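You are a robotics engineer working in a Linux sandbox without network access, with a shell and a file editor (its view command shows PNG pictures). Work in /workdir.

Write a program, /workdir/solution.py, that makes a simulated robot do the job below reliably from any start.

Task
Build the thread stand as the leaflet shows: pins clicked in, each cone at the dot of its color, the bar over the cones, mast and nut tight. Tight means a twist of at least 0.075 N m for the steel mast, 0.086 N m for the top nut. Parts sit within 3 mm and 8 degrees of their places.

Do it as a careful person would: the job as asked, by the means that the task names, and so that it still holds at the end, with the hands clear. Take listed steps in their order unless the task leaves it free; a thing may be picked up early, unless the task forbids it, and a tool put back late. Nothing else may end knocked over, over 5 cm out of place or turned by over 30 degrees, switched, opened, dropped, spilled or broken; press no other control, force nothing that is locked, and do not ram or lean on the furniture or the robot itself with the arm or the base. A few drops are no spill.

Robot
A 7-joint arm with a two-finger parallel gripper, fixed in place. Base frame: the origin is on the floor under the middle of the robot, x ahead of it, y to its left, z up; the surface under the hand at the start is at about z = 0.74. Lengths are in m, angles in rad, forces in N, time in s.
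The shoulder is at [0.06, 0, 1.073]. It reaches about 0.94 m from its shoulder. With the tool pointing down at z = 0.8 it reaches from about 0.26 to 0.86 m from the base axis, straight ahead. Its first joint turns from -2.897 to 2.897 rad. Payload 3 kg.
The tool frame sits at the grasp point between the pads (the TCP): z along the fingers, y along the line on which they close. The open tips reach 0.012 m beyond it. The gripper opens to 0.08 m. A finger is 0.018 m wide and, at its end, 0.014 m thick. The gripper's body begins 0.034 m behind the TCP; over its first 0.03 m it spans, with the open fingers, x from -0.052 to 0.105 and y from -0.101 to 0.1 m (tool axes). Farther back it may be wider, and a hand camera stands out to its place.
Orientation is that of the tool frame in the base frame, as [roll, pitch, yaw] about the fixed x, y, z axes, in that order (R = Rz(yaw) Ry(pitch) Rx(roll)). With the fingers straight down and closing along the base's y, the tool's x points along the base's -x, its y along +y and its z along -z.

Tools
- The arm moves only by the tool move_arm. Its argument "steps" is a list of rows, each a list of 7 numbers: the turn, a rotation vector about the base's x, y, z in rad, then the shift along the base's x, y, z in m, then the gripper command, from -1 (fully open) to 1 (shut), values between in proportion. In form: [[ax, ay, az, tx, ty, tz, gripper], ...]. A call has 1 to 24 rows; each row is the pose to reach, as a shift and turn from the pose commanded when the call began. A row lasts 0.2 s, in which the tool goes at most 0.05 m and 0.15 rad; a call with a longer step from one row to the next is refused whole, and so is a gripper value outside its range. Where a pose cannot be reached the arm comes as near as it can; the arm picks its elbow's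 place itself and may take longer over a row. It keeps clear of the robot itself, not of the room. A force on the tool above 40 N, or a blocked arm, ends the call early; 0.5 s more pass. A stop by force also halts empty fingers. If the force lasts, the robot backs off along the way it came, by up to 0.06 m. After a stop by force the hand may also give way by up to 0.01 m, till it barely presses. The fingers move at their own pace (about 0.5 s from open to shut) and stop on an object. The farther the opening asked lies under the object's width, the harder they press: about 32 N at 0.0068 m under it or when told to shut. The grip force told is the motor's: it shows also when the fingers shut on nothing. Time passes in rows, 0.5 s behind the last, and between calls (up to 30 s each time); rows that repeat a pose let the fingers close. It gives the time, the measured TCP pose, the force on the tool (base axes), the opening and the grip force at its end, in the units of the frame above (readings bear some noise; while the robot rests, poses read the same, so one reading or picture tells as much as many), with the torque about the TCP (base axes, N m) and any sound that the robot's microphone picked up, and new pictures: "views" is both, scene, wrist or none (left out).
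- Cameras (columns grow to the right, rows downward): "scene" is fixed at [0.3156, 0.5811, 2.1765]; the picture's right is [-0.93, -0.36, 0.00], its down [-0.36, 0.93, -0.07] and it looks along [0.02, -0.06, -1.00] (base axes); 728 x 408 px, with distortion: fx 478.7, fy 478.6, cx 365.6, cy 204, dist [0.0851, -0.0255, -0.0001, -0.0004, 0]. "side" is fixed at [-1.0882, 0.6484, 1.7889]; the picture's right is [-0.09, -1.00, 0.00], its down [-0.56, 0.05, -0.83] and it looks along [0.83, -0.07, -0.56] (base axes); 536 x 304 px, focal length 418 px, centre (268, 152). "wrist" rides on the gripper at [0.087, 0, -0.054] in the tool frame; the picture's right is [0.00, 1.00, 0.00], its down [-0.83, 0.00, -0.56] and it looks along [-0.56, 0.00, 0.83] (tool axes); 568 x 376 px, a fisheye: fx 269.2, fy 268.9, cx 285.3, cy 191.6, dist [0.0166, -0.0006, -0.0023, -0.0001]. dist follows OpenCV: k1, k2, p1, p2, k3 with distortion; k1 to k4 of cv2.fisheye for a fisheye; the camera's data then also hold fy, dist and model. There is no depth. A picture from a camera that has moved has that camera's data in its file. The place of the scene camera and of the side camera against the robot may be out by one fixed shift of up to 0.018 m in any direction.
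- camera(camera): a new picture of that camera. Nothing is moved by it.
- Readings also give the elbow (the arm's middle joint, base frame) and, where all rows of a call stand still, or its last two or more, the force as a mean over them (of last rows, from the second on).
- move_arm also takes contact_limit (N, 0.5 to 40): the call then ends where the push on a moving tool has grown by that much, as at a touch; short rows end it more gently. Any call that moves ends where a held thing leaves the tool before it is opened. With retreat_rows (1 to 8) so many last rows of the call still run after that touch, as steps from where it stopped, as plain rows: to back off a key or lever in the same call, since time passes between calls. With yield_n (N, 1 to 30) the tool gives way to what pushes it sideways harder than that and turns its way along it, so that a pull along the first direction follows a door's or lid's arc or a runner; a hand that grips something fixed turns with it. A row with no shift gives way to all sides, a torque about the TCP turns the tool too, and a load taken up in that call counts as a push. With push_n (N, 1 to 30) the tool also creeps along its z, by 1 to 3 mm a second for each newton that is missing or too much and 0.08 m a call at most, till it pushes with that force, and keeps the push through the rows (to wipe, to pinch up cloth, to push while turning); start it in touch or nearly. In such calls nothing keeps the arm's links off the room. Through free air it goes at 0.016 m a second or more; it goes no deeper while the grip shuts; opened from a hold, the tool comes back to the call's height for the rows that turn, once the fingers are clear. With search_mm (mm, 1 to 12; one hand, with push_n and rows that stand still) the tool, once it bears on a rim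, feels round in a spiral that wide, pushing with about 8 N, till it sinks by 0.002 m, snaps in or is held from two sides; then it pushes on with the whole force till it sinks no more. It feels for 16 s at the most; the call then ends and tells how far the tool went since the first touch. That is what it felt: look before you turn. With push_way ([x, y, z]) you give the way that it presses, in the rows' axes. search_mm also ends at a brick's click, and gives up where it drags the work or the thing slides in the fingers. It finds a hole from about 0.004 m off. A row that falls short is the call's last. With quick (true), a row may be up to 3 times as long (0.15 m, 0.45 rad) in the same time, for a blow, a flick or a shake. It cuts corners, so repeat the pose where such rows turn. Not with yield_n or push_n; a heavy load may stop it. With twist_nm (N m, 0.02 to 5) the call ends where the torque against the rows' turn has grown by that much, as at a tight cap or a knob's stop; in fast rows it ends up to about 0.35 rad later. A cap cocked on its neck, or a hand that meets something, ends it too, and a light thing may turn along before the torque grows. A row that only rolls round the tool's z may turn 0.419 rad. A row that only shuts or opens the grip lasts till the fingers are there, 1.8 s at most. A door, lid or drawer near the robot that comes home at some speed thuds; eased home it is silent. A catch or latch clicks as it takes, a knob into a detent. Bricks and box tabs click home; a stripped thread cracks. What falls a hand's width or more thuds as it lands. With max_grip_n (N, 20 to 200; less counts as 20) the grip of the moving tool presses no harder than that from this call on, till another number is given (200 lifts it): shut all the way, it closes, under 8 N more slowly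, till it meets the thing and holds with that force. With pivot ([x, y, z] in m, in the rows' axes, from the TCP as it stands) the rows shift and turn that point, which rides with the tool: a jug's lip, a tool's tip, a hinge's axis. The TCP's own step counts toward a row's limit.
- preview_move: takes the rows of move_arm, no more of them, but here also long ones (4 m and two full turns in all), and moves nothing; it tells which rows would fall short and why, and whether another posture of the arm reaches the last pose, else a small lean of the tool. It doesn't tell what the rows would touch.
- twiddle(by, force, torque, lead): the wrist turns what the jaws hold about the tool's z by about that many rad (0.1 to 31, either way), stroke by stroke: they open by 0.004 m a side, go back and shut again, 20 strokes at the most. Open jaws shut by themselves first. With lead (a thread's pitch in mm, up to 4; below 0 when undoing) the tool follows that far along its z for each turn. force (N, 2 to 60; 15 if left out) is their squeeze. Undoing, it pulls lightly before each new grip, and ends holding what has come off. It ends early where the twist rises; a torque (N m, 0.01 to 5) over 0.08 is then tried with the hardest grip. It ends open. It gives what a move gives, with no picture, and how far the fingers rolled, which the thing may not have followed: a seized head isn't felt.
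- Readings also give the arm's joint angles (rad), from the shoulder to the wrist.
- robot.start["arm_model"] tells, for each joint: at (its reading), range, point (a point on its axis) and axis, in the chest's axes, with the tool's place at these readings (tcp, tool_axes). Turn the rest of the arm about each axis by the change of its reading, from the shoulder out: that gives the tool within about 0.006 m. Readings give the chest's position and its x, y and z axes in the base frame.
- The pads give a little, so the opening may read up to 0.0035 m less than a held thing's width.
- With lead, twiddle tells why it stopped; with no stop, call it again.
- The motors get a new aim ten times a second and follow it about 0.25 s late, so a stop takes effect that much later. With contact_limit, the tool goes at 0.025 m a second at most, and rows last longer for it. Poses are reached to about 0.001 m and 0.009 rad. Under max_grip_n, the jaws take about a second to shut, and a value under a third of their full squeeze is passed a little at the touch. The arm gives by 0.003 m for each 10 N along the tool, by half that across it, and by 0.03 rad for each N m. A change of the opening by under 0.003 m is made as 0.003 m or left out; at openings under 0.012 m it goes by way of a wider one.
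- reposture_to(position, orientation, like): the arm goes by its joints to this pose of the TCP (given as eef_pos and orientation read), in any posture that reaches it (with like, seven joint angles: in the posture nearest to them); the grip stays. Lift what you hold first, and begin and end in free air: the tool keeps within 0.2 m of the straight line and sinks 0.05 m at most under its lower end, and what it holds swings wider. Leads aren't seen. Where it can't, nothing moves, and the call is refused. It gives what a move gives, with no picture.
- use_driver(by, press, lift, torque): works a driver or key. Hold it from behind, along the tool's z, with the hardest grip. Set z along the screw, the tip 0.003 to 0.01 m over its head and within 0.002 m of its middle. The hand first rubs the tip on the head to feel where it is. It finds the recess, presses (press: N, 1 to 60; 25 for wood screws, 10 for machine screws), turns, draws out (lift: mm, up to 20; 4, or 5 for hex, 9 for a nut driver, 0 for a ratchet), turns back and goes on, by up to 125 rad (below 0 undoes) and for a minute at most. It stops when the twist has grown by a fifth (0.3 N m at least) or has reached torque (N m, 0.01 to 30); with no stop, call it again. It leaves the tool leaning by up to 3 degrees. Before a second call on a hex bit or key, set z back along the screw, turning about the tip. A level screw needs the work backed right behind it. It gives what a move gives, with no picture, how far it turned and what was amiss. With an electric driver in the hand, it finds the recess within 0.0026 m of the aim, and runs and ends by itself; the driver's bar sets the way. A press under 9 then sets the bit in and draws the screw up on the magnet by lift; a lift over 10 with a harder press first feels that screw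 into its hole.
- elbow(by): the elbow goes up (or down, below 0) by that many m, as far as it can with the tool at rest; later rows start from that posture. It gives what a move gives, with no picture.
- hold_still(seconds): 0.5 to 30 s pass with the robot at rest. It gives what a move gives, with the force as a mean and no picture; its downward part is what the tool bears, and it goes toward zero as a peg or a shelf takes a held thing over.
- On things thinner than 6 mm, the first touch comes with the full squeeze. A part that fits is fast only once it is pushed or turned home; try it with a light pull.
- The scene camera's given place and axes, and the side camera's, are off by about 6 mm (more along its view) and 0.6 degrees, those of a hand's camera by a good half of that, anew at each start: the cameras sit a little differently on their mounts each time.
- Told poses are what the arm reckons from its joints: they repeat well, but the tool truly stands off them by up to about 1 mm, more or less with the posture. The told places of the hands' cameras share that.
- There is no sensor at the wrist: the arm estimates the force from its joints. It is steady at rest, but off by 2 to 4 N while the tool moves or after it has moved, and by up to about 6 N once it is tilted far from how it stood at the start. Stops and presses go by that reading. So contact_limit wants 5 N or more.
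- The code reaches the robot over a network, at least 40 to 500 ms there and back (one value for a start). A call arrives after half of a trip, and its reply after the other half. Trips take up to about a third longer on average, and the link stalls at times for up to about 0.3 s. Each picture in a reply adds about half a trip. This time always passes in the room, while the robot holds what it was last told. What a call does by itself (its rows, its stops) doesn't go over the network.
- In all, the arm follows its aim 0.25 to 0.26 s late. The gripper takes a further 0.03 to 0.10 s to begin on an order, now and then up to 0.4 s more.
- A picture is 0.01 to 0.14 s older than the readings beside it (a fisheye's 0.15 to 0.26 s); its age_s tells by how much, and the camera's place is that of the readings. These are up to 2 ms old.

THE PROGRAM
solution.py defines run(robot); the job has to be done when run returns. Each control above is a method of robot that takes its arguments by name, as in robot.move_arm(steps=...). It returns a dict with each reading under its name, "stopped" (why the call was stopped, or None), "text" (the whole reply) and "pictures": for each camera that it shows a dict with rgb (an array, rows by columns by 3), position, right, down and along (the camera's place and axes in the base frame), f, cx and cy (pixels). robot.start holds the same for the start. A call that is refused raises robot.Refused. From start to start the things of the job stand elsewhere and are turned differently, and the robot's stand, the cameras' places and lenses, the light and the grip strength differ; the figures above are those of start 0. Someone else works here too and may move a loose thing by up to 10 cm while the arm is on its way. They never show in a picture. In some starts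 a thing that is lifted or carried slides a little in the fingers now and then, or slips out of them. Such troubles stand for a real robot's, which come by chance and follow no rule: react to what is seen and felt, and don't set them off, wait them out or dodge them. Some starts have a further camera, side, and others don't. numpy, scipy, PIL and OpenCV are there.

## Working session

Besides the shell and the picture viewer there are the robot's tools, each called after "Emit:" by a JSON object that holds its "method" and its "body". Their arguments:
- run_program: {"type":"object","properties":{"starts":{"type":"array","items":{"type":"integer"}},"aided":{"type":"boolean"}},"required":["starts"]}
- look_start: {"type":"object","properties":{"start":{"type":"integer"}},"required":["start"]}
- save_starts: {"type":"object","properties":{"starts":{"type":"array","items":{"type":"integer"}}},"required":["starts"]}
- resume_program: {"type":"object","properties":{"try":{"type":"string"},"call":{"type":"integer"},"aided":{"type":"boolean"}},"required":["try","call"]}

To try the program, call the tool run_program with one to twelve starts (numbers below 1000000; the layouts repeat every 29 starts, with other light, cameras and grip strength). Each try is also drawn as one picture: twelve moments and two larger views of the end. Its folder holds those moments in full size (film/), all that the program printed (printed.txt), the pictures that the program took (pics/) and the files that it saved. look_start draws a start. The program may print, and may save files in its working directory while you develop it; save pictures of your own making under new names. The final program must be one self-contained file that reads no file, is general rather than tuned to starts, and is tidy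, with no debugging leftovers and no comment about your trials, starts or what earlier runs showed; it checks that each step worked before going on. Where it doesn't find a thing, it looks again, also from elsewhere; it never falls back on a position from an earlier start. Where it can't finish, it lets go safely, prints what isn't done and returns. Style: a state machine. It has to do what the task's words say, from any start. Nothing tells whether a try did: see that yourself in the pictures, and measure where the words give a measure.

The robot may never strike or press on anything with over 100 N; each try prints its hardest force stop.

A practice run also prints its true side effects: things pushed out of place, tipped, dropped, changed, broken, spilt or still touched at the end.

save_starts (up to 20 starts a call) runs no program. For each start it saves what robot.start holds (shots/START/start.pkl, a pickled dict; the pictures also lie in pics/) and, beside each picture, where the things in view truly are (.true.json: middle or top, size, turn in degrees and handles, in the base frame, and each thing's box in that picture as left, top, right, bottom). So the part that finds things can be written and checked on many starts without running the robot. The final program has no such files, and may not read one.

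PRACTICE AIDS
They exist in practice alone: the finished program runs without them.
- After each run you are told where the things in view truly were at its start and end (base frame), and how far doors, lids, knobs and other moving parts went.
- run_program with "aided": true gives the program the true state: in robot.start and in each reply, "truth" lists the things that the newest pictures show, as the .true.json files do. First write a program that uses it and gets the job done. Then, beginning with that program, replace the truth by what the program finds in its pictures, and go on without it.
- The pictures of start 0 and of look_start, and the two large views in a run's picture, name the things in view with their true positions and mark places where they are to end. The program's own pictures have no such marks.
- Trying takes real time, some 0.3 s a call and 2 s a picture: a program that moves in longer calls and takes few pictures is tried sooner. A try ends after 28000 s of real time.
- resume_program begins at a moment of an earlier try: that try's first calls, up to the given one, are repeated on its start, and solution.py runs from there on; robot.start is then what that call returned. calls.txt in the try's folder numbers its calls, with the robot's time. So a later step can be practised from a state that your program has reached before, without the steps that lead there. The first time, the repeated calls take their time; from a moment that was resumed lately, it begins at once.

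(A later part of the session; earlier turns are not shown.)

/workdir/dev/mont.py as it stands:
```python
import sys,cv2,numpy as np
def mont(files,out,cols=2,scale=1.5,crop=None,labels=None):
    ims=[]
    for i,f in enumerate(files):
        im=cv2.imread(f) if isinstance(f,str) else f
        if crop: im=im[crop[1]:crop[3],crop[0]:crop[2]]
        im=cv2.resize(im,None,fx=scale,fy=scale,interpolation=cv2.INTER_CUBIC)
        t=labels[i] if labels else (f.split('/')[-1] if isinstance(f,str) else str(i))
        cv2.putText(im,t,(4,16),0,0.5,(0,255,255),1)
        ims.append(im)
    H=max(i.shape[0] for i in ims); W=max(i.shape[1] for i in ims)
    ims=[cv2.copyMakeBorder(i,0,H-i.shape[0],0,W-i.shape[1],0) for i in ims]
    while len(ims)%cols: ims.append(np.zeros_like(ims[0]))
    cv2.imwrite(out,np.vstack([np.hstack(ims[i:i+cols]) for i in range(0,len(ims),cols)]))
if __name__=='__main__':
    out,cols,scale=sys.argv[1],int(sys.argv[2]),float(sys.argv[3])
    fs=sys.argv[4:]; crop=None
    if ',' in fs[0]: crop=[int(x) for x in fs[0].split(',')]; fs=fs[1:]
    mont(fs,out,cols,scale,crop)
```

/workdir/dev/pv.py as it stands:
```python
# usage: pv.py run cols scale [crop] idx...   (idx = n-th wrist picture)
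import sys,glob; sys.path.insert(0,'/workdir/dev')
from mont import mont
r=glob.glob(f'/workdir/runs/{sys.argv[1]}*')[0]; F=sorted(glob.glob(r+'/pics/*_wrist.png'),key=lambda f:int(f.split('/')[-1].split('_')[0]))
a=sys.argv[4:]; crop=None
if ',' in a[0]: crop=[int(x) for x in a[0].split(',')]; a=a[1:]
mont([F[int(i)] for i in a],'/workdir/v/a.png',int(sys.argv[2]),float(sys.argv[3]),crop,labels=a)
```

```bash
cd /workdir && cat src/g_scene.py
```

```text
# ---------------------------------------------------------------- what is where

class Scene:
    """The map of the table, and what the pictures say about it."""

    def __init__(self):
        self.mount = np.zeros(6)    # the camera's calibration
        self.table = self.white = self.dots = None      # colours
        self.base = self.rack = self.leaflet = None
        self.kit = []               # the loose things as they were first seen
        self.loose = []             # parts that are still to be taken, and the spare cones
        self.fitted = []            # (kind, station) of what is on the base
        self.slack = None           # the kind of part that sits on its thread, and is not tight yet
        self.skew = 0.0             # of the bar on the mast, from the row of cones
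        self.missed = []            # things that a single view failed to show
        self.outline = None         # of the table top

    def open_places(self, kind):
        return sorted((x for x in PLACES[kind] if (kind, x) not in self.fitted), key=abs)

    @property
    def step(self):
        """The kind of part that the leaflet asks for next."""
        return next((kind for kind in ORDER if self.open_places(kind)), None)

    def seated(self, kind, station):
        return Thing(kind, self.base.at(station), self.base.yaw + self.skew * (kind == "bar"), HANDLING[kind].seat)

    def put_on_base(self, kind, station):
        self.fitted.append((kind, station))
        self.slack = kind if kind in THREAD_PITCH else None

    def doubt_last(self):
        """Takes the part last put on the base off the map."""
        self.fitted.pop()
        self.slack = None

    def things(self, but=None, but_station=None):
        standing = [thing for thing in (self.base, self.rack, self.leaflet, *self.loose) if thing and thing is not but]
        return standing + [self.seated(kind, x) for kind, x in self.fitted if x != but_station]

    def obstacles(self, but=None, but_station=None):
        return cloud(self.things(but, but_station))

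    def candidates(self, kind, station):
        """The upright, loose parts that would do for the station."""
        things = [thing for thing in self.loose if thing.kind == kind and not thing.lean]
        if kind != "cone" or not things:
            return things
        gaps = [colour_gap(cone.colour - self.white, self.dots[station] - self.white) for cone in things]
        return [things[np.argmin(gaps)]] if min(gaps) < 0.3 else []

    def wanted(self, thing):
        """Whether the loose thing is one of the parts that go on the stand."""
        return any(thing in self.candidates(thing.kind, x) for x in self.open_places(thing.kind))

    def ahead(self, kind):
        """The scene as it will be when the turn of this kind of part comes."""
        earlier, scene = ORDER[:ORDER.index(kind)], copy.copy(self)
        scene.fitted = self.fitted + [(step, x) for step in earlier for x in self.open_places(step)]
        scene.loose = [thing for thing in self.loose if thing.kind not in earlier or not self.wanted(thing)]
        return scene

    # ---- the base

    def landmarks(self):
        """The points by which the base can be told."""
        holes = [lift(self.base.at(x), PLATE) for x in self.open_places("pin")]
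        return holes + [lift(self.base.at(x, DOT_OFFSET), PLATE) for x in STATIONS]

    def marks(self, view, base, reach):
        return base_marks(view, base, reach, self.open_places("pin"))

    def track_base(self, view):
        """Brings the base's place up to date from the marks in the view. False if they aren't there."""
        marks = self.marks(view, self.base, 0.006)
        fitted = fit_rigid(self.base, marks)
        shifts = np.array([xy - self.base.at(*own) for own, xy in marks]).reshape(-1, 2)
        DBG('  base', len(marks), np.r_[(fitted.xy - self.base.xy) * 1e3, np.degrees(wrap(fitted.yaw - self.base.yaw))] if fitted else (shifts * 1e3).round(1).tolist())
        turn = wrap(fitted.yaw - self.base.yaw) if fitted else 0.0
        if abs(turn) > np.radians(1):
            self.base = fitted
        elif fitted or len(marks) >= 2 and np.ptp(shifts, axis=0).max() < 0.0015:
            self.base = replace(self.base, xy=self.base.xy + np.median(shifts, 0), yaw=self.base.yaw + 0.2 * turn)
        else:
            return len(marks) == 1 and np.linalg.norm(shifts) < 0.0015
        return True

    def measure_base(self, views, base):
        for reach in (0.012, 0.004):
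            base = base and fit_rigid(base, [mark for view in views for mark in self.marks(view, base, reach)])
        return base

    def find_base(self, views):
        base = find_long(Plan(views, PLATE), "base", least=0.08)
        return base and orient_base(views, base)

    def calibrate(self, views, base):
        calibration = calibrate(views, base, self.mount)
        if not calibration:
            raise Setback("the camera could not be calibrated on the base")
        self.mount, self.base = calibration
        self.white = plate_colour(views, self.base, 0.09, 0.03)
        self.dots = {x: plate_colour(views, self.base, x, DOT_OFFSET) for x in STATIONS}

    # ---- the other things

    def map(self, views):
        """Finds everything on the table anew."""
        base = self.measure_base(views, self.base) or self.measure_base(views, self.find_base(views))
        if not base:
            raise Setback("the base is not to be seen")
        self.base = base
        top = Plan(views, TABLE)
        self.outline = table_outline(top)
        self.leaflet = self.leaflet or find_long(top, "leaflet", [base])
        rack = find_long(Plan(views, TABLE + HEIGHT["rack"] / 2), "rack")
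        if rack and not (self.rack and np.abs(self.rack.own(rack.at(np.array([-0.1, 0.1])))[:, 1]).max() < 0.008
                         and np.linalg.norm(rack.xy - self.rack.xy) < 0.01):
            self.rack = rack
        bar = find_long(Plan(views, TABLE + HEIGHT["bar"]), "bar", [base]) if self.open_places("bar") else None
        self.loose = [bar] if bar else []
        if self.rack and self.open_places("pin"):
            self.rack, rods = find_rods(views, self.rack, bool(self.open_places("mast")))
            self.loose += rods
        large = [thing for thing in (base, self.rack, self.leaflet, bar) if thing]
        for kind in ("cone", "pad", "holder", "nut"):
            margin = RADIUS[kind] + (0.002 if kind == "pad" else -0.006)
            for thing in find_round(views, kind):
                crowded = any(np.linalg.norm(thing.xy - other.xy) < RADIUS[other.kind] + 0.008
                              for other in self.loose if other.kind in SIGHT_HEIGHT)
                if not crowded and not any(other.covers(thing.xy, margin) for other in large):
                    self.loose.append(thing)
        for thing in self.loose:
            if thing.kind == "cone":
                thing.colour = yarn_colour(views, thing)

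    def take_stock(self, views):
        """Notes the parts that were overlooked at first, those that slid down a pin unseen, and the bar's turn."""
        counts = {kind: len(PLACES[kind]) for kind in ORDER}
        counts["cone"] = sum(thing.kind == "cone" for thing in self.things())       # there are spare ones
        for thing in self.loose:
            known = [part for part in self.kit if part.kind == thing.kind]
            if len(known) < counts[thing.kind] and all(np.linalg.norm(part.xy - thing.xy) > 0.01 for part in known):
                self.kit.append(replace(thing))
        kind = self.step
        for x in self.open_places(kind) if kind in ("pad", "holder", "cone") else ():
            is_missing = any(part.kind == kind for part in self.missing())
            if is_missing and sum(self.sits(view, kind, x) for view in views) >= 2:
                self.put_on_base(kind, x)
        for view in views if not self.open_places("bar") else ():
            if self.track_bar(view):
                break

    def caught_pad(self, views):
        """The station at which a pad hangs on the tip of the pin, or None."""
        for x in self.open_places("pad") if self.step == "pad" else ():
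            ring = lift(self.base.at(x) + 0.015 * circle(12), HANDLING["pad"].entry)
            shares = [np.mean(view.sample(ring)[:, 2] > 0.35) for view in views if faces(view, ring)]
            if len(shares) >= 3 and np.percentile(shares, 30) > 0.6:
                return x
        return None

    # ---- parts that have fallen

    def missing(self):
        """The parts of the kit that are neither on the map nor on the base."""
        def unlike(part, thing):
            return np.linalg.norm((part.colour - thing.colour)[1:] if part.kind == "cone" else part.xy - thing.xy)

        left = list(self.kit)
        for thing in self.loose + [replace(self.seated(kind, x), colour=self.dots.get(x)) for kind, x in self.fitted]:
            twins = [part for part in left if part.kind == thing.kind]
            if twins:
                left.remove(min(twins, key=lambda part: unlike(part, thing)))
        return sorted(left, key=lambda part: ORDER.index(part.kind))

    def vacant(self, points):
        """For each point, whether no known thing is there."""
        free = points[:, 2] > self.floor(points[:, :2], 0.001)
        for thing in self.things():
            if thing.kind in PROFILE:
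                ends = thing.on_axis([0.0, HEIGHT[thing.kind]])
                free &= cylinder_gap(points, *ends, RADIUS[thing.kind]) > 0.002
            elif thing.kind in ("leaflet", "bar"):
                top = np.inf if thing.kind == "leaflet" else thing.top
                level = (thing.foot - 0.002 <= points[:, 2]) & (points[:, 2] <= top + 0.002)
                free &= ~(level & thing.covers(points[:, :2], 0.001))
        return free

    def discount(self, views, part):
        """Has the views pass over the known things that could be taken for the part."""
        alike = [thing for thing in self.things()
                 if thing.kind in PROFILE and (thing.kind in GREYS) == (part.kind in GREYS)]
        for view in views:
            view.discount(alike)

    def stuck_pin(self, views, part):
        """The missing pin, if it stands in one of the holes; there it leans until it is clicked in."""
        steps = np.arange(-0.135, 0.14, 0.01)
        axes = unit(lift(np.dstack(np.meshgrid(steps, steps)).reshape(-1, 2), 1.0))
        seen_open = [own for view in views for own, _ in self.marks(view, self.base, 0.003)]
        self.discount(views, part)
        options = []
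        for hole in (self.base.at(x) for x in self.open_places("pin") if seen_open.count((x, 0.0)) < 3):
            evidence = pose_evidence(views, part, lift(hole, IN_HOLE) + HEIGHT["pin"] / 2 * axes, axes, 0.001)
            x, y, z = unit(np.maximum(evidence - 0.9 * evidence.max(), 1e-9) @ axes)
            pin = Thing("pin", hole, np.arctan2(y, x), IN_HOLE, lean=max(np.arccos(z), 0.001), origin=part)
            options.append((evidence.max(), pin))
        DBG('  stuck', [seen_open.count((x, 0.0)) for x in self.open_places("pin")], [(round(e, 2), np.degrees([t.yaw, t.lean]).round(1).tolist()) for e, t in options])
        evidence, pin = best_of(options)
        return pin if evidence > 0.3 else None

    def traces(self, views, part):
        """Places that have the part's colour now, and did not look so when the table was first seen."""
        low, high = self.outline.min((0, 1)), self.outline.max((0, 1))
        xy = np.dstack(np.meshgrid(*map(np.arange, low, high, [0.003] * 2))).reshape(-1, 2)
        xy = xy[[cv2.pointPolygonTest(self.outline, place, True) > 0.01 for place in xy.tolist()]]
        places = lift(xy, self.floor(xy))
        points = places + min(RADIUS[part.kind], 0.01) * UP
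        colours = np.array([view.sample(points) for view in views if view.earlier])
        votes = (np.nan_to_num(tinted(part, colours)) * [view.is_new(points) for view in views if view.earlier]).sum(0)
        return places[(votes > np.maximum(1.5, 0.25 * np.isfinite(colours[..., 0]).sum(0))) & self.vacant(points)]

    def seek(self, views, part):
        """The poses in which a missing part seems to lie, the likeliest first."""
        part, random = replace(part, origin=part), np.random.default_rng(len(views))
        self.discount(views, part)
        found = self.fit(views, part, self.traces(views, part), random.uniform(-np.pi, np.pi, 15000), random)
        DBG('  seek', part.kind, [(round(e, 2), t.middle.round(3).tolist()) for e, t in found[:3]])
        guesses = []
        for evidence, guess in found:
            apart = all(np.linalg.norm(guess.middle - other.middle) > 0.025 for other in guesses)
            if apart and evidence > max(0.15, 0.6 * found[0][0]):
                guesses.append(guess)
        return guesses[:3]

    def refit(self, views, guess):
        """The evidence and the pose of a fallen part, from close views of where it seemed to be."""
        steps, random = np.arange(-0.024, 0.025, 0.001), np.random.default_rng(len(views))
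        xy = guess.middle[:2] + np.dstack(np.meshgrid(steps, steps)).reshape(-1, 2)
        turns = np.pi * random.integers(2, size=30000) + random.standard_cauchy(30000) * 0.006 / HEIGHT[guess.kind]
        places, yaws = lift(xy, self.floor(xy)), guess.yaw + turns
        self.discount(views, guess)
        evidence, part = best_of(found for softness in (1.0, 0.5)
                                 for found in self.fit(views, guess, places, yaws, random, softness))
        DBG('  refit', evidence, part and (part.middle.round(4).tolist(), np.degrees([part.yaw, part.lean])))
        part = part and self.settle(part)
        if part and upside_down(views, part):
            part = self.settle(part.posed(part.middle, part.yaw + np.pi, np.pi - part.lean))
        return evidence, part

    def fit(self, views, part, places, yaws, random, softness=1.0):
        """Pairs (evidence, part) for the poses at these places that the views bear out, the likeliest first."""
        def allowed(centres, axes):
            belly = np.interp(HEIGHT[part.kind] / 2, *PROFILE[part.kind]) * np.linalg.norm(axes[:, :2], axis=1)
            lowest = [centres + share * HEIGHT[part.kind] * axes - np.outer(belly, UP) for share in (-0.3, 0.0, 0.3)]
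            return (np.all([point[:, 2] > self.floor(point[:, :2], -0.004) - 0.003 for point in lowest], 0)
                    & (centres[:, 2] - underside(part.kind, axes[:, 2]) > TABLE - 0.002)
                    & (tree.query(centres[:, :2])[0] < 0.006) & self.vacant(centres))

        if not len(places):
            return []
        tree = KDTree(places[:, :2])
        centres, axes = resting_poses(part.kind, places, yaws, random)
        if part.lean:
            centres[:500] = part.middle + random.normal(0, 0.002, (500, 3))
            axes[:500] = np.outer(random.choice([-1, 1], 500), part.axis)
        return fit_outline(views, part, centres, axes, allowed, random, softness)

    def settle(self, part):
        """The part resting squarely on what is under it, if its pose is near to that or nothing could prop it."""
        floor, size = self.floor(part.middle[:2]), max(HEIGHT[part.kind], 2 * RADIUS[part.kind])
        if part.kind == "nut" and room(part, self.obstacles()) > 0.003:
            lean = min((0.0, LYING["nut"], np.pi), key=lambda lean: abs(lean - part.lean))
            return part.rested(part.middle[:2], floor, part.yaw, lean)
        if part.lean < 0.1 + 0.002 / size and (part.kind != "pad" or part.foot < floor + 0.004):
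            return part.rested(part.middle[:2], floor, 0.0, 0.0)
        for lean in (LYING[part.kind], np.pi):
            rested = part.rested(part.middle[:2], floor, part.yaw, lean)
            if abs(part.lean - lean) < 0.005 / size and abs(part.middle[2] - rested.middle[2]) < 0.003:
                return rested
        return part

    def floor(self, xy, margin=0.0):
        """The height of what a part would stand on there."""
        on_rack = self.rack.covers(xy, margin) if self.rack else False
        return np.where(on_rack, RACK, np.where(self.base.covers(xy, margin), PLATE, TABLE))

    # ---- what a single view tells

    def sits(self, view, kind, station):
        """Whether the view shows a part of this kind in its place on the base."""
        part = self.seated(kind, station)
        if kind in RODS:
            evidence = rod_evidence([view], part.xy[None], RADIUS[kind], PLATE + 0.015, part.top - 0.025)[0]
            DBG('  rod stands', evidence)
            return evidence > 0.15
        if kind == "bar":
            return self.track_bar(view)
        if kind == "nut":       # its outline may merge with the red cone's, but it hides the black bar round the stud
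            DBG('  nut', view.sample(lift(part.xy + 0.006 * circle(8), part.foot + 0.002))[:, 2].min())
            return bool(np.all(view.sample(lift(part.xy + 0.006 * circle(8), part.foot + 0.002))[:, 2] > 0.3))
        if kind == "pad":
            xy = find_spot(view, part.xy, part.foot + 0.004, RADIUS["pad"], 0.008, REDNESS)
        elif kind == "holder":
            toward = unit(view.position[:2] - part.xy)
            arc = np.array([turn2(angle) @ toward for angle in (-0.7, 0.0, 0.7)])
            felt, cover = view.sample(lift(part.xy + np.multiply.outer([0.023, 0.011], arc), part.foot))[..., 2]
            if np.isfinite(felt).all(): DBG('  holder', felt, cover)
            return bool(np.median(felt) > 0.35 and np.all(np.abs(cover) < 0.25))
        else:
            xy = measure_round(view, part)
        if xy is not None: DBG('  sits', (xy - part.xy) * 1e3)
        return xy is not None and np.linalg.norm(xy - part.xy) < 0.003

    def track_bar(self, view):
        """Brings the turn of the bar on the mast up to date. False if it doesn't show there."""
        for turn in sorted(np.arange(-1.5, 1.55, 0.1), key=abs):
            bar = Thing("bar", self.base.xy, self.base.yaw + self.skew + turn, HANDLING["bar"].seat)
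            bar = fit_rigid(bar, bar_marks(view, bar, 0.008))
            if bar and np.linalg.norm(bar.xy - self.base.xy) < 0.004:
                self.skew = wrap(2 * (bar.yaw - self.base.yaw)) / 2
                return True
        return False

    def shows(self, view, point, thing):
        return faces(view, point) and in_sight(view.position, point, self.obstacles(but=thing), 0.02)

    def gone(self, view, thing):
        """Whether the view shows that the thing is no longer where the map has it."""
        if thing.kind in SIGHT_HEIGHT:
            return (faces(view, lift(thing.xy + 0.03 * circle(8), thing.top))
                    and self.shows(view, lift(thing.xy, thing.top), thing)
                    and measure_round(view, thing) is None and not sightings(view, thing.kind, thing.xy, 0.008))
        if thing.kind == "bar":
            places = thing.at(np.array([-0.135, -0.09, 0.09, 0.135]))
        elif thing.kind == "rack":
            places = thing.at(0.095 * np.array([1, 1, -1, -1]), 0.018 * np.array([1, -1, -1, 1]))
        else:
            return False
        shown = [point for point in lift(places, thing.top) if self.shows(view, point, thing)]
        return len(shown) >= 2 and (material(thing.kind, view.sample(np.array(shown))) < 0.1).sum() >= 2

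    def check(self, view):
        """Raises a setback if something has been moved, unless a survey has already disproved that."""
        for thing in self.things():
            disproved = any(np.linalg.norm(thing.xy - other.xy) < 0.012 for other in self.missed)
            if thing.foot == TABLE and not disproved and self.gone(view, thing):
                self.missed.append(thing)
                raise Setback(f"a {thing.kind} is no longer where it was")

    # ---- room on the table

    def on_table(self, thing):
        corners = thing.at(np.array([-0.14, 0.14])) if thing.kind == "bar" else [thing.xy]
        return all(cv2.pointPolygonTest(self.outline, xy.tolist(), True) > 0.045 for xy in corners)

    def free_spots(self, thing):
        """The round thing as it would stand at each place with room round it, those near its own first."""
        steps, others, home = np.arange(-0.51, 0.5, 0.03), self.obstacles(but=thing), thing.origin or thing
        shifts = sorted(np.dstack(np.meshgrid(steps, steps)).reshape(-1, 2), key=np.linalg.norm)
        moved = [replace(home, xy=home.xy + shift, foot=TABLE) for shift in shifts]
        return [spot for spot in moved if self.on_table(spot) and room(spot, others) > 0.022]

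    def slides(self, thing, ways, longest):
        """The thing as it would rest after each straight slide that meets nothing, the shortest first."""
        def walls(part):
            return others[others[:, 2] > self.floor(part.middle[:2])]

        others = self.obstacles(but=thing)
        rolls = thing.kind != "pad" and np.sin(thing.lean) > 0.5
        lean = LYING[thing.kind] if rolls else 0.0
        needed = min(0.003, room(thing, walls(thing)) - (0.004 if rolls else 0.0005))
        for length in np.arange(0.01, longest + 0.005, 0.01):
            ways = [way for way in ways if room(replace(thing, xy=thing.xy + length * way), walls(thing)) > needed]
            ends = [thing.middle[:2] + length * way for way in ways]
            moved = [thing.rested(xy, self.floor(xy), thing.yaw, lean) for xy in ends]
            if round(100 * length) % 3 == 0:
                yield from (spot for spot in moved if self.on_table(spot) and room(spot, walls(spot)) > needed)
```

Emit:
{"method": "save_starts", "body": {"starts": [417]}}

```text
shots/417: start.pkl, pics/000_scene.true.json, pics/000_wrist.true.json, pics/000_side.true.json
```

```bash
cd /workdir && cat src/h_build.py | sed -n 1,420p
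```

```text
# ---------------------------------------------------------------- the job

class State(Enum):
    EXPLORE = auto()
    SURVEY = auto()
    SEEK = auto()
    CHOOSE = auto()
    DRAG = auto()
    INSPECT = auto()
    PICK = auto()
    CARRY = auto()
    FIT = auto()
    PRESS_HOME = auto()
    PUSH_DOWN = auto()
    TIGHTEN = auto()
    VERIFY = auto()
    ALIGN = auto()
    SET_DOWN = auto()
    RECOVER = auto()
    FINISH = auto()
    END = auto()


@dataclass
class Job:
    """One part on its way: to a station on the base, or (station None) to a handier spot on the table."""
    thing: Thing
    station: float
    pick: Pose
    place: Pose


class Builder:
    SURVEY_HEIGHT, LOOK_HEIGHT = 1.12, 1.05
    WIDEST_AZIMUTH = 2.05
    STEEPEST = np.radians(67)   # tilt of the hand, to stand a fallen part up
    FAR = 0.85                  # from the shoulder; beyond it, any step that a part comes nearer is a gain
    FAIR = 0.25                 # the merit of a job that needs no preparing
    MOST_SETBACKS = 14          # in a row, with no part fitted in between
    MOST_ALIGNMENTS = 6

    def __init__(self, robot):
        self.arm = Arm(robot)
        self.planner = Planner(robot.start)
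        self.scene = Scene()
        self.scene.table = table_colour(robot.start["pictures"]["wrist"])
        self.span = None            # the azimuths between which the table lies
        self.tour = []              # the poses from which the table was first seen, with their views
        self.views = []             # of the latest survey
        self.job = self.load = None
        self.felt = None            # the pixels that a pad filled when it was taken
        self.foreseen = []          # parts for which it is settled whether they can wait where they are
        self.spares_shifted = []    # where spare cones were put that stood in the way
        self.vain_grips = []        # where the jaws got hold of nothing
        self.screwed = 0.0          # how far the latest thread has gone in
        self.alignments = 0
        self.setbacks = 0

    def run(self, state=State.EXPLORE):
        while state is not State.END:
            CHECKPOINT(self, state)
            try:
                state = getattr(self, state.name.lower())()
            except (Setback, self.arm.robot.Refused, ValueError) as setback:
                print(f"{state.name.lower()}: {setback}")
                self.setbacks += 1
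                state = State.END if state is State.FINISH else State.RECOVER
        left = [f"{len(self.scene.open_places(kind))} x {kind}" for kind in ORDER if self.scene.open_places(kind)]
        left += [f"tightening the {self.scene.slack}"] * bool(self.scene.slack)
        left += ["turning the bar over the cones"] * bool(abs(self.scene.skew) > np.radians(8))
        print("Not done: " + ", ".join(left) if left else "The stand is built.")

    # ---- going

    def holding(self):
        if self.load.kind == "pad":
            return self.arm.feels_grip()
        return self.arm.width > HANDLING[self.load.kind].width - 0.005

    def check_hold(self):
        if self.load and not self.holding():
            self.arm.line(rest=4)
            if not self.holding():
                kind, self.load = self.load.kind, None
                raise Setback(f"the {kind} slipped out of the fingers")

    def travel(self, goal, **options):
        """Takes the hand to a pose by a free way, and makes sure that the load has come along."""
        if goal is None:
            raise Setback("no free place in reach for the hand")
        stopped = None
        for _ in range(3):
            if stopped == Arm.FELL_SHORT or self.arm.twisted():
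                self.unwind()
            legs = self.planner.route(self.arm.pose, goal, self.scene.obstacles(), self.arm.opening, self.load)
            stopped = self.arm.follow(legs, **options)
            self.check_hold()
            if not stopped:
                return
            if stopped != Arm.FELL_SHORT and "left the tool" not in stopped:
                break
        raise Setback(f"stopped on the way ({stopped})")

    def rise(self):
        """Goes straight up as far as the arm reaches, then to where it is above everything."""
        self.arm.ease_wrist(*self.planner.roll_range)
        pose = self.arm.pose
        z = max(pose.position[2], self.SURVEY_HEIGHT + (np.linalg.norm(self.load.foot) if self.load else 0.0))
        self.arm.line(self.planner.ceiling(pose, z).position, step=0.02, contact_limit=30)
        high = self.planner.within_reach(pose.at_height(z))
        if high:
            self.arm.line(high.position, step=0.02)
        return self.arm.position[2] > z - 0.03

    def unwind(self):
        """Gives the joints room again."""
        DBG('   ** unwind', self.arm.joints)
        if self.rise():
            azimuth = np.clip(self.planner.polar(self.arm.position)[1], -self.WIDEST_AZIMUTH, self.WIDEST_AZIMUTH)
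            position = self.planner.cartesian(0.6, azimuth, self.arm.position[2] + 0.03)
            tilt = np.clip(self.arm.pose.tilt, -0.5, 0.3) if self.load else 0.0
            self.arm.straighten(self.planner.within_reach(Pose(position, azimuth, tilt)))
        DBG('   ** unwound', self.arm.joints)

    # ---- looking

    def view(self):
        return View(self.arm.reply["pictures"]["wrist"], self.scene.mount, self.scene.table,
                    0.0 if self.load else self.arm.width)

    def look_from(self, pose):
        self.travel(pose, views="wrist")
        return self.view()

    def viewpoint(self, point, grip, z, slant, aside=0.0):
        return self.planner.viewpoint(point, grip, z, slant, aside, self.scene.obstacles(), self.arm.opening, self.load)

    def viewpoints(self, centre, points, grip, z, obstacles):
        """Poses near the grip that look at the centre, those first that have the most of the points in view."""
        options = []
        for turn, slant, aside in itertools.product((0, 0.7, -0.7, 1.5, -1.5), (0.3, 0.55), (0, 0.07, -0.07)):
            pose = self.viewpoint(centre, replace(grip, yaw=grip.yaw + turn), z, slant, aside)
            if pose and self.planner.suits(pose):
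                seen = sum(would_see(pose, point, obstacles, self.load) for point in points)
                options.append((seen + 3 - 0.8 * abs(turn) - 3 * abs(aside) - slant, pose))
        return ranked(options)

    def lookout(self, azimuth, outer=False):
        azimuth = np.clip(azimuth, -self.WIDEST_AZIMUTH, self.WIDEST_AZIMUTH)
        return Pose(self.planner.cartesian(0.73 if outer else 0.46, azimuth, self.SURVEY_HEIGHT),
                    azimuth, 0.0 if outer else -0.15)

    def arc(self, step, outer):
        """Lookouts from one end of the table to the other, which are other ones after each setback."""
        count = int(np.ptp(self.span) / step) + 2 + self.setbacks % 3
        return [self.lookout(azimuth, outer) for azimuth in np.linspace(*self.span, count)]

    # ---- states: getting to know the table

    def explore(self):
        """Follows the table to both its ends, finds the base and calibrates the camera on it."""
        def has_table(view, azimuth):
            line = np.array([self.planner.cartesian(radius, azimuth, TABLE) for radius in np.arange(0.4, 0.85, 0.01)])
            return (np.abs(view.sample(line)[:, 1:]).max(1) < 0.12).sum() >= 8

        scene, step = self.scene, 0.33 - 0.04 * (self.setbacks % 3)
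        self.arm.line(lift(self.arm.position[:2], self.SURVEY_HEIGHT))
        first = self.planner.polar(self.arm.position)[1]
        inner = {first: self.look_from(self.lookout(first))}
        for way in (step, -step):
            azimuth = first
            while azimuth * np.sign(way) < self.WIDEST_AZIMUTH - 0.15 and has_table(inner[azimuth], azimuth + way):
                azimuth += way
                inner[azimuth] = self.look_from(self.lookout(azimuth))
        scene.table = np.median([table_colour(view.picture) for view in inner.values()], 0)
        self.span = np.clip([min(inner) - step / 2, max(inner) + step / 2], -self.WIDEST_AZIMUTH, self.WIDEST_AZIMUTH)
        tour = [(self.lookout(azimuth), View(inner[azimuth].picture, scene.mount, scene.table))
                for azimuth in sorted(inner, reverse=True)]
        tour += [(pose, self.look_from(pose)) for pose in self.arc(0.25, outer=True)]

        base = scene.find_base([view for _, view in tour])
        if not base:
            raise Setback("the base is not to be seen")
        centre, azimuth = lift(base.xy, PLATE), self.planner.polar(base.xy)[1]
        for turn, tilt, slant in ((-1.4, 0, 0.3), (0, 0, 0.3), (1.5, 0, 0.3), (1.5, -0.35, 0.6), (3.0, 0, 0.3)):
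            pose = self.viewpoint(centre, Pose(centre, azimuth + turn, tilt), 1.04, slant)
            tour.append((pose, self.look_from(pose)))
        views = [view for _, view in tour]
        scene.calibrate(views, base)
        DBG('mount', scene.mount[:3] * 1e3, np.degrees(scene.mount[3:]), 'views', len(views), 'az', np.degrees(self.span))
        scene.map(views)
        self.tour, scene.kit = tour, [replace(thing) for thing in scene.loose]
        SURVEYED(self)
        return State.CHOOSE

    def survey(self):
        """Looks over the whole table again, from where it was first seen; if setbacks go on, from elsewhere too."""
        self.arm.opening = 0.08
        self.views = []
        for pose, earlier in self.tour:
            self.views.append(self.look_from(pose))
            self.views[-1].earlier = earlier
        if self.setbacks > 2:
            self.views += [self.look_from(pose) for pose in self.arc(0.25, outer=self.setbacks % 2)]
        self.scene.map(self.views)
        self.scene.take_stock(self.views)
        SURVEYED(self)
        return State.SEEK if self.scene.caught_pad(self.views) is None else State.PUSH_DOWN

    def close_views(self, thing):
        """Looks at a thing from nearby and from all sides."""
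        z, views = max(thing.top + 0.065, thing.middle[2] + 0.7 * HEIGHT[thing.kind]), []
        self.scene.loose.append(thing)
        try:
            for turn in (-1.2, 0.0, 1.3, 2.6):
                pose = self.viewpoint(thing.middle, Pose(None, self.planner.polar(thing.xy)[1] + turn), z, 0.3)
                if pose:
                    views.append(self.look_from(pose))
        finally:
            self.scene.loose.remove(thing)
        return views

    def locate(self, part):
        """The missing part as close views show it lying, or None. Places that were tried in vain count less."""
        if part.kind == "pin" and (pin := self.scene.stuck_pin(self.views, part)):
            return pin
        fits = []
        for guess in self.scene.seek(self.views, part):
            evidence, found = self.scene.refit(self.close_views(guess), guess)
            DBG('  close', PIC())
            tries = sum(np.linalg.norm(guess.middle - place) < 0.04 for place in self.vain_grips)
            fits.append((evidence * 0.75 ** tries, found))
            if fits[-1][0] > 0.35:
                break
        evidence, found = best_of(fits)
        return found if evidence > 0.25 else None

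    def seek(self):
        """Finds out where and how the parts lie that the survey did not find standing on the table."""
        scene = self.scene
        for nut in scene.candidates("nut", 0.0) if scene.step == "nut" else ():
            # From afar, the nut looks much the same on its side or on its head.
            scene.loose.remove(nut)
            evidence, found = scene.refit(self.close_views(nut), replace(nut, origin=nut))
            scene.loose.append(found if evidence > 0.25 and found.lean > 1.0 else nut)
        for part in scene.missing():
            if part.kind in ("bar", "nut") and part.kind == scene.step and self.look_at_fitted(part.kind, 0.0):
                scene.put_on_base(part.kind, 0.0)
            elif part.kind in PROFILE and (found := self.locate(part)):
                if found.kind == "mast" and not found.lean and np.linalg.norm(found.xy - scene.base.xy) < 0.006:
                    scene.put_on_base("mast", 0.0)
                else:
                    scene.loose.append(found)
        return State.CHOOSE

    # ---- states: deciding

    @staticmethod
    def opening(thing, yaw):
        """How wide the jaws are, to pass round the thing with the hand at that yaw."""
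        return HANDLING[thing.kind].opening + 0.028 * abs(np.sin(thing.lean) * np.sin(yaw - thing.yaw))

    def lying_grips(self, thing, obstacles):
        """The ways to hold a fallen part. A rod may be taken aslant if it has room to swing as the jaws shut."""
        grips, everything = [], np.r_[obstacles, balls(thing)]
        for rank, point in enumerate(thing.on_axis(LYING_HOLDS[thing.kind])):
            floor = self.scene.floor(point[:2])
            walls = obstacles[obstacles[:, 2] > floor]
            for turn in np.radians(np.arange(-90, 90, 15)):
                slant = abs(np.sin(thing.lean) * np.sin(turn))
                may_swing = thing.kind in RODS and swings_freely(thing, point[:2], turn, walls)
                if slant >= (0.75 if may_swing else 0.3 if thing.kind == "pad" else 0.09):
                    continue
                for yaw in (thing.yaw + turn, thing.yaw + turn + np.pi):
                    opening = self.opening(thing, yaw)
                    found = self.planner.grips(point, [yaw], everything, opening, 0.04, floor=floor)
                    grips += [((1 - slant) * 0.95 ** rank * merit, pose) for merit, pose in found
                              if merit and not between_jaws(pose, opening, walls)]
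        return grips

    def pick_grips(self, thing, obstacles, thorough=False):
        """The ways to hold the thing where it is. A thorough search also takes a pad short of its middle."""
        if thing.lean:
            return self.lying_grips(thing, obstacles)
        handling = HANDLING[thing.kind]
        yaws = np.r_[Planner.YAWS, Planner.YAWS + np.radians(5)] if thorough else Planner.YAWS
        return self.planner.grips(lift(thing.xy, thing.foot + handling.hold_at),
                                  thing.yaw + np.array([0, np.pi]) if thing.kind == "bar" else yaws,
                                  obstacles, handling.opening, 0.04, floor=max(thing.foot, TABLE),
                                  insets=(0.0, 0.003, 0.006) if thorough and thing.kind == "pad" else (0.0,))

    def place_grips(self, kind, station, scene, but=None):
        handling, base = HANDLING[kind], scene.base
        yaws = base.yaw + (np.array([0, np.pi]) if kind == "bar" else Planner.YAWS)
        return self.planner.grips(lift(base.at(station), handling.release + handling.hold_at), yaws,
                                  scene.obstacles(but, station), handling.opening,
                                  handling.entry - handling.release + 0.022, 1.5 if kind in THREAD_PITCH else 0.0)

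    @staticmethod
    def match(thing, station, picks, places):
        """The best job that takes the thing and leaves it with the hand at one and the same tilt."""
        lean_cost = 2.0 if thing.kind in THREAD_PITCH else 0.3
        return best_of((a * b / (1 + lean_cost * abs(pick.tilt)), Job(thing, station, pick, place))
                       for (a, pick), (b, place) in zip(picks, places))

    def choose(self):
        """Settles which part goes where next, and how the hand stands at both ends."""
        scene, kind = self.scene, self.scene.step
        self.planner.daring = 0.001 * np.clip(self.setbacks - 1, 0, 5)
        bar_can_turn = "nut" in (kind, scene.slack) and self.alignments < self.MOST_ALIGNMENTS
        if bar_can_turn and abs(scene.skew) > np.radians(2.5):
            return State.ALIGN
        if scene.slack:
            return State.TIGHTEN
        for thing in scene.loose:
            if thing.lean:
                if self.plan_righting(thing):
                    return State.PICK
                if self.plan_clearing(thing, 0.0):
                    return State.INSPECT
                if self.plan_drag(thing, 0.0):
                    return State.DRAG
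        if kind is None:
            return State.FINISH
        if self.plan_ahead():
            return State.INSPECT
        stations = scene.open_places(kind)
        things = list(dict.fromkeys(thing for x in stations for thing in scene.candidates(kind, x)))
        if not things:
            raise Setback(f"no {kind} is to be seen")
        picks = {thing: self.pick_grips(thing, scene.obstacles(but=thing)) for thing in things}
        places = {x: self.place_grips(kind, x, scene, things[0] if len(things) == 1 else None) for x in stations}
        jobs = {(thing, x): self.match(thing, x, picks[thing], places[x])
                for x in stations for thing in scene.candidates(kind, x)}
        pairings = itertools.permutations(things + [None] * (len(stations) - len(things)), len(stations))
        chosen = max(([jobs[pair] for pair in zip(pairing, stations) if pair in jobs] for pairing in pairings),
                     key=lambda chosen: sum(np.log(1 + 1000 * merit) for merit, _ in chosen))
        merit, self.job = next((option for option in chosen if option[0] > self.FAIR), best_of(chosen))
        if merit <= self.FAIR:
            for thing in (thing for thing in things if thing.foot != IN_RACK):
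                ease = best_of(picks[thing])[0]
                if picks[thing] and self.plan_relay(thing, scene, merit):
                    return State.INSPECT
                if ease < 0.5 and self.plan_drag(thing, ease):
                    return State.DRAG
                if ease < 0.5 and self.plan_clearing(thing, ease):
                    return State.INSPECT
        if merit == 0:
            raise Setback(f"the hand has no room to take a {kind} to its place")
        CHOSEN(self, merit)
        return State.INSPECT

    def plan_righting(self, thing):
        """Plans to stand a fallen part up: a rod in its place on the base, any other part on the table.

        Where the hand cannot tilt that far, the part is left leaning so little that it tips upright by
        itself. Failing that, it is laid at a handier spot, on its side if that can be done.
        """
        scene, kind, others = self.scene, thing.kind, self.scene.obstacles(but=thing)
        handling = HANDLING[kind]
        holds = [(ease, pick, Load.of(thing, pick.position, pick.axes))
                 for ease, pick in sorted(self.lying_grips(thing, others), key=lambda grip: -grip[0])]
        spots = [spot.xy for spot in scene.free_spots(thing) if 0.42 < self.planner.polar(spot.xy)[0] < 0.74]
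        spots = spots[:3] + spots[3:100:16]

        def resting(load, xy, yaw, lean):
            return load.pose(thing.rested(xy, TABLE, yaw, lean)).over(TABLE)

        @functools.cache
        def able(lean):
            """The easiest holds with which the hand can give the part that lean."""
            poses = [resting(load, thing.xy, 0.0, lean) for _, _, load in holds]
            return [hold for hold, pose in zip(holds, poses)
                    if abs(pose.tilt) < self.STEEPEST and pose.lowest > TABLE + 0.002][:24]

        def in_place():
            x = min(STATIONS, key=lambda x: np.linalg.norm(scene.base.at(x) - thing.xy))
            for ease, pick, load in holds:
                place = load.pose(Thing(kind, thing.xy, pick.yaw, handling.release))
                merit = self.planner.merit(place, others, handling.opening, 0.05)
                yield ease * merit * np.cos(place.tilt), Job(thing, x, pick, place)

        def to_base():
            for (ease, pick, load), x, yaw in itertools.product(able(0.0), scene.open_places(kind), Planner.YAWS):
                place = load.pose(Thing(kind, scene.base.at(x), yaw, handling.release))
                merit = self.planner.merit(place, others, handling.opening, 0.05)
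                yield ease * merit * np.cos(place.tilt), Job(thing, x, pick, place)

        def to_table(lean):
            for sign, (rank, xy), yaw in itertools.product((1, -1), enumerate(spots), Planner.YAWS[::3]):
                onward = Pose(lift(xy, TABLE + 0.03), yaw + np.pi * (sign < 0), -0.6)
                handy = self.planner.merit(onward, others, handling.opening, 0.04) ** 2 if lean > 1.5 else 1.0
                for ease, pick, load in able(sign * lean) if handy else ():
                    place = resting(load, xy, yaw, sign * lean)
                    merit = self.planner.merit(place, others, handling.opening, 0.04, load=load)
                    yield ease * merit * handy * 0.93 ** rank, Job(thing, None, pick, place)

        tipping = np.arctan(2 * RADIUS[kind] / HEIGHT[kind])
        ways = [to_base()] if kind in RODS else [to_table(share * tipping) for share in (0.0, 0.25, 0.45, 0.65)]
        leans = [*(LYING[kind] + np.arange(0, 0.45, 0.1)), np.pi] if thing.lean > 2.3 else [LYING[kind]]
        ways += [to_table(lean) for lean in leans]
        for way in [in_place(), *ways] if thing.foot == IN_HOLE else ways:
            merit, job = best_of(way)
            if merit > 0.03:
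                self.job = job
                CHOSEN(self, merit)
                return True
        return False

    def plan_ahead(self):
        """Plans to move a part while that is still easy, if the growing stand would bar the way to it."""
        for thing in self.scene.loose:
            if thing.kind in SIGHT_HEIGHT and thing not in self.foreseen and self.scene.wanted(thing):
                self.foreseen.append(thing)
                if thing.kind != self.scene.step:
                    then = self.scene.ahead(thing.kind)
                    ease = best_of(self.pick_grips(thing, then.obstacles(but=thing)))[0]
                    DBG('  ahead', thing.kind, thing.xy, ease) if ease < 0.5 else None
                    if ease < 0.3 and self.plan_relay(thing, then, ease + 0.1):
```

```bash
cd /workdir && python3 dev/pv.py 065_start417 3 1.0 185 187 188 193 194 195 196 197 198
```

```text
(no output)
```

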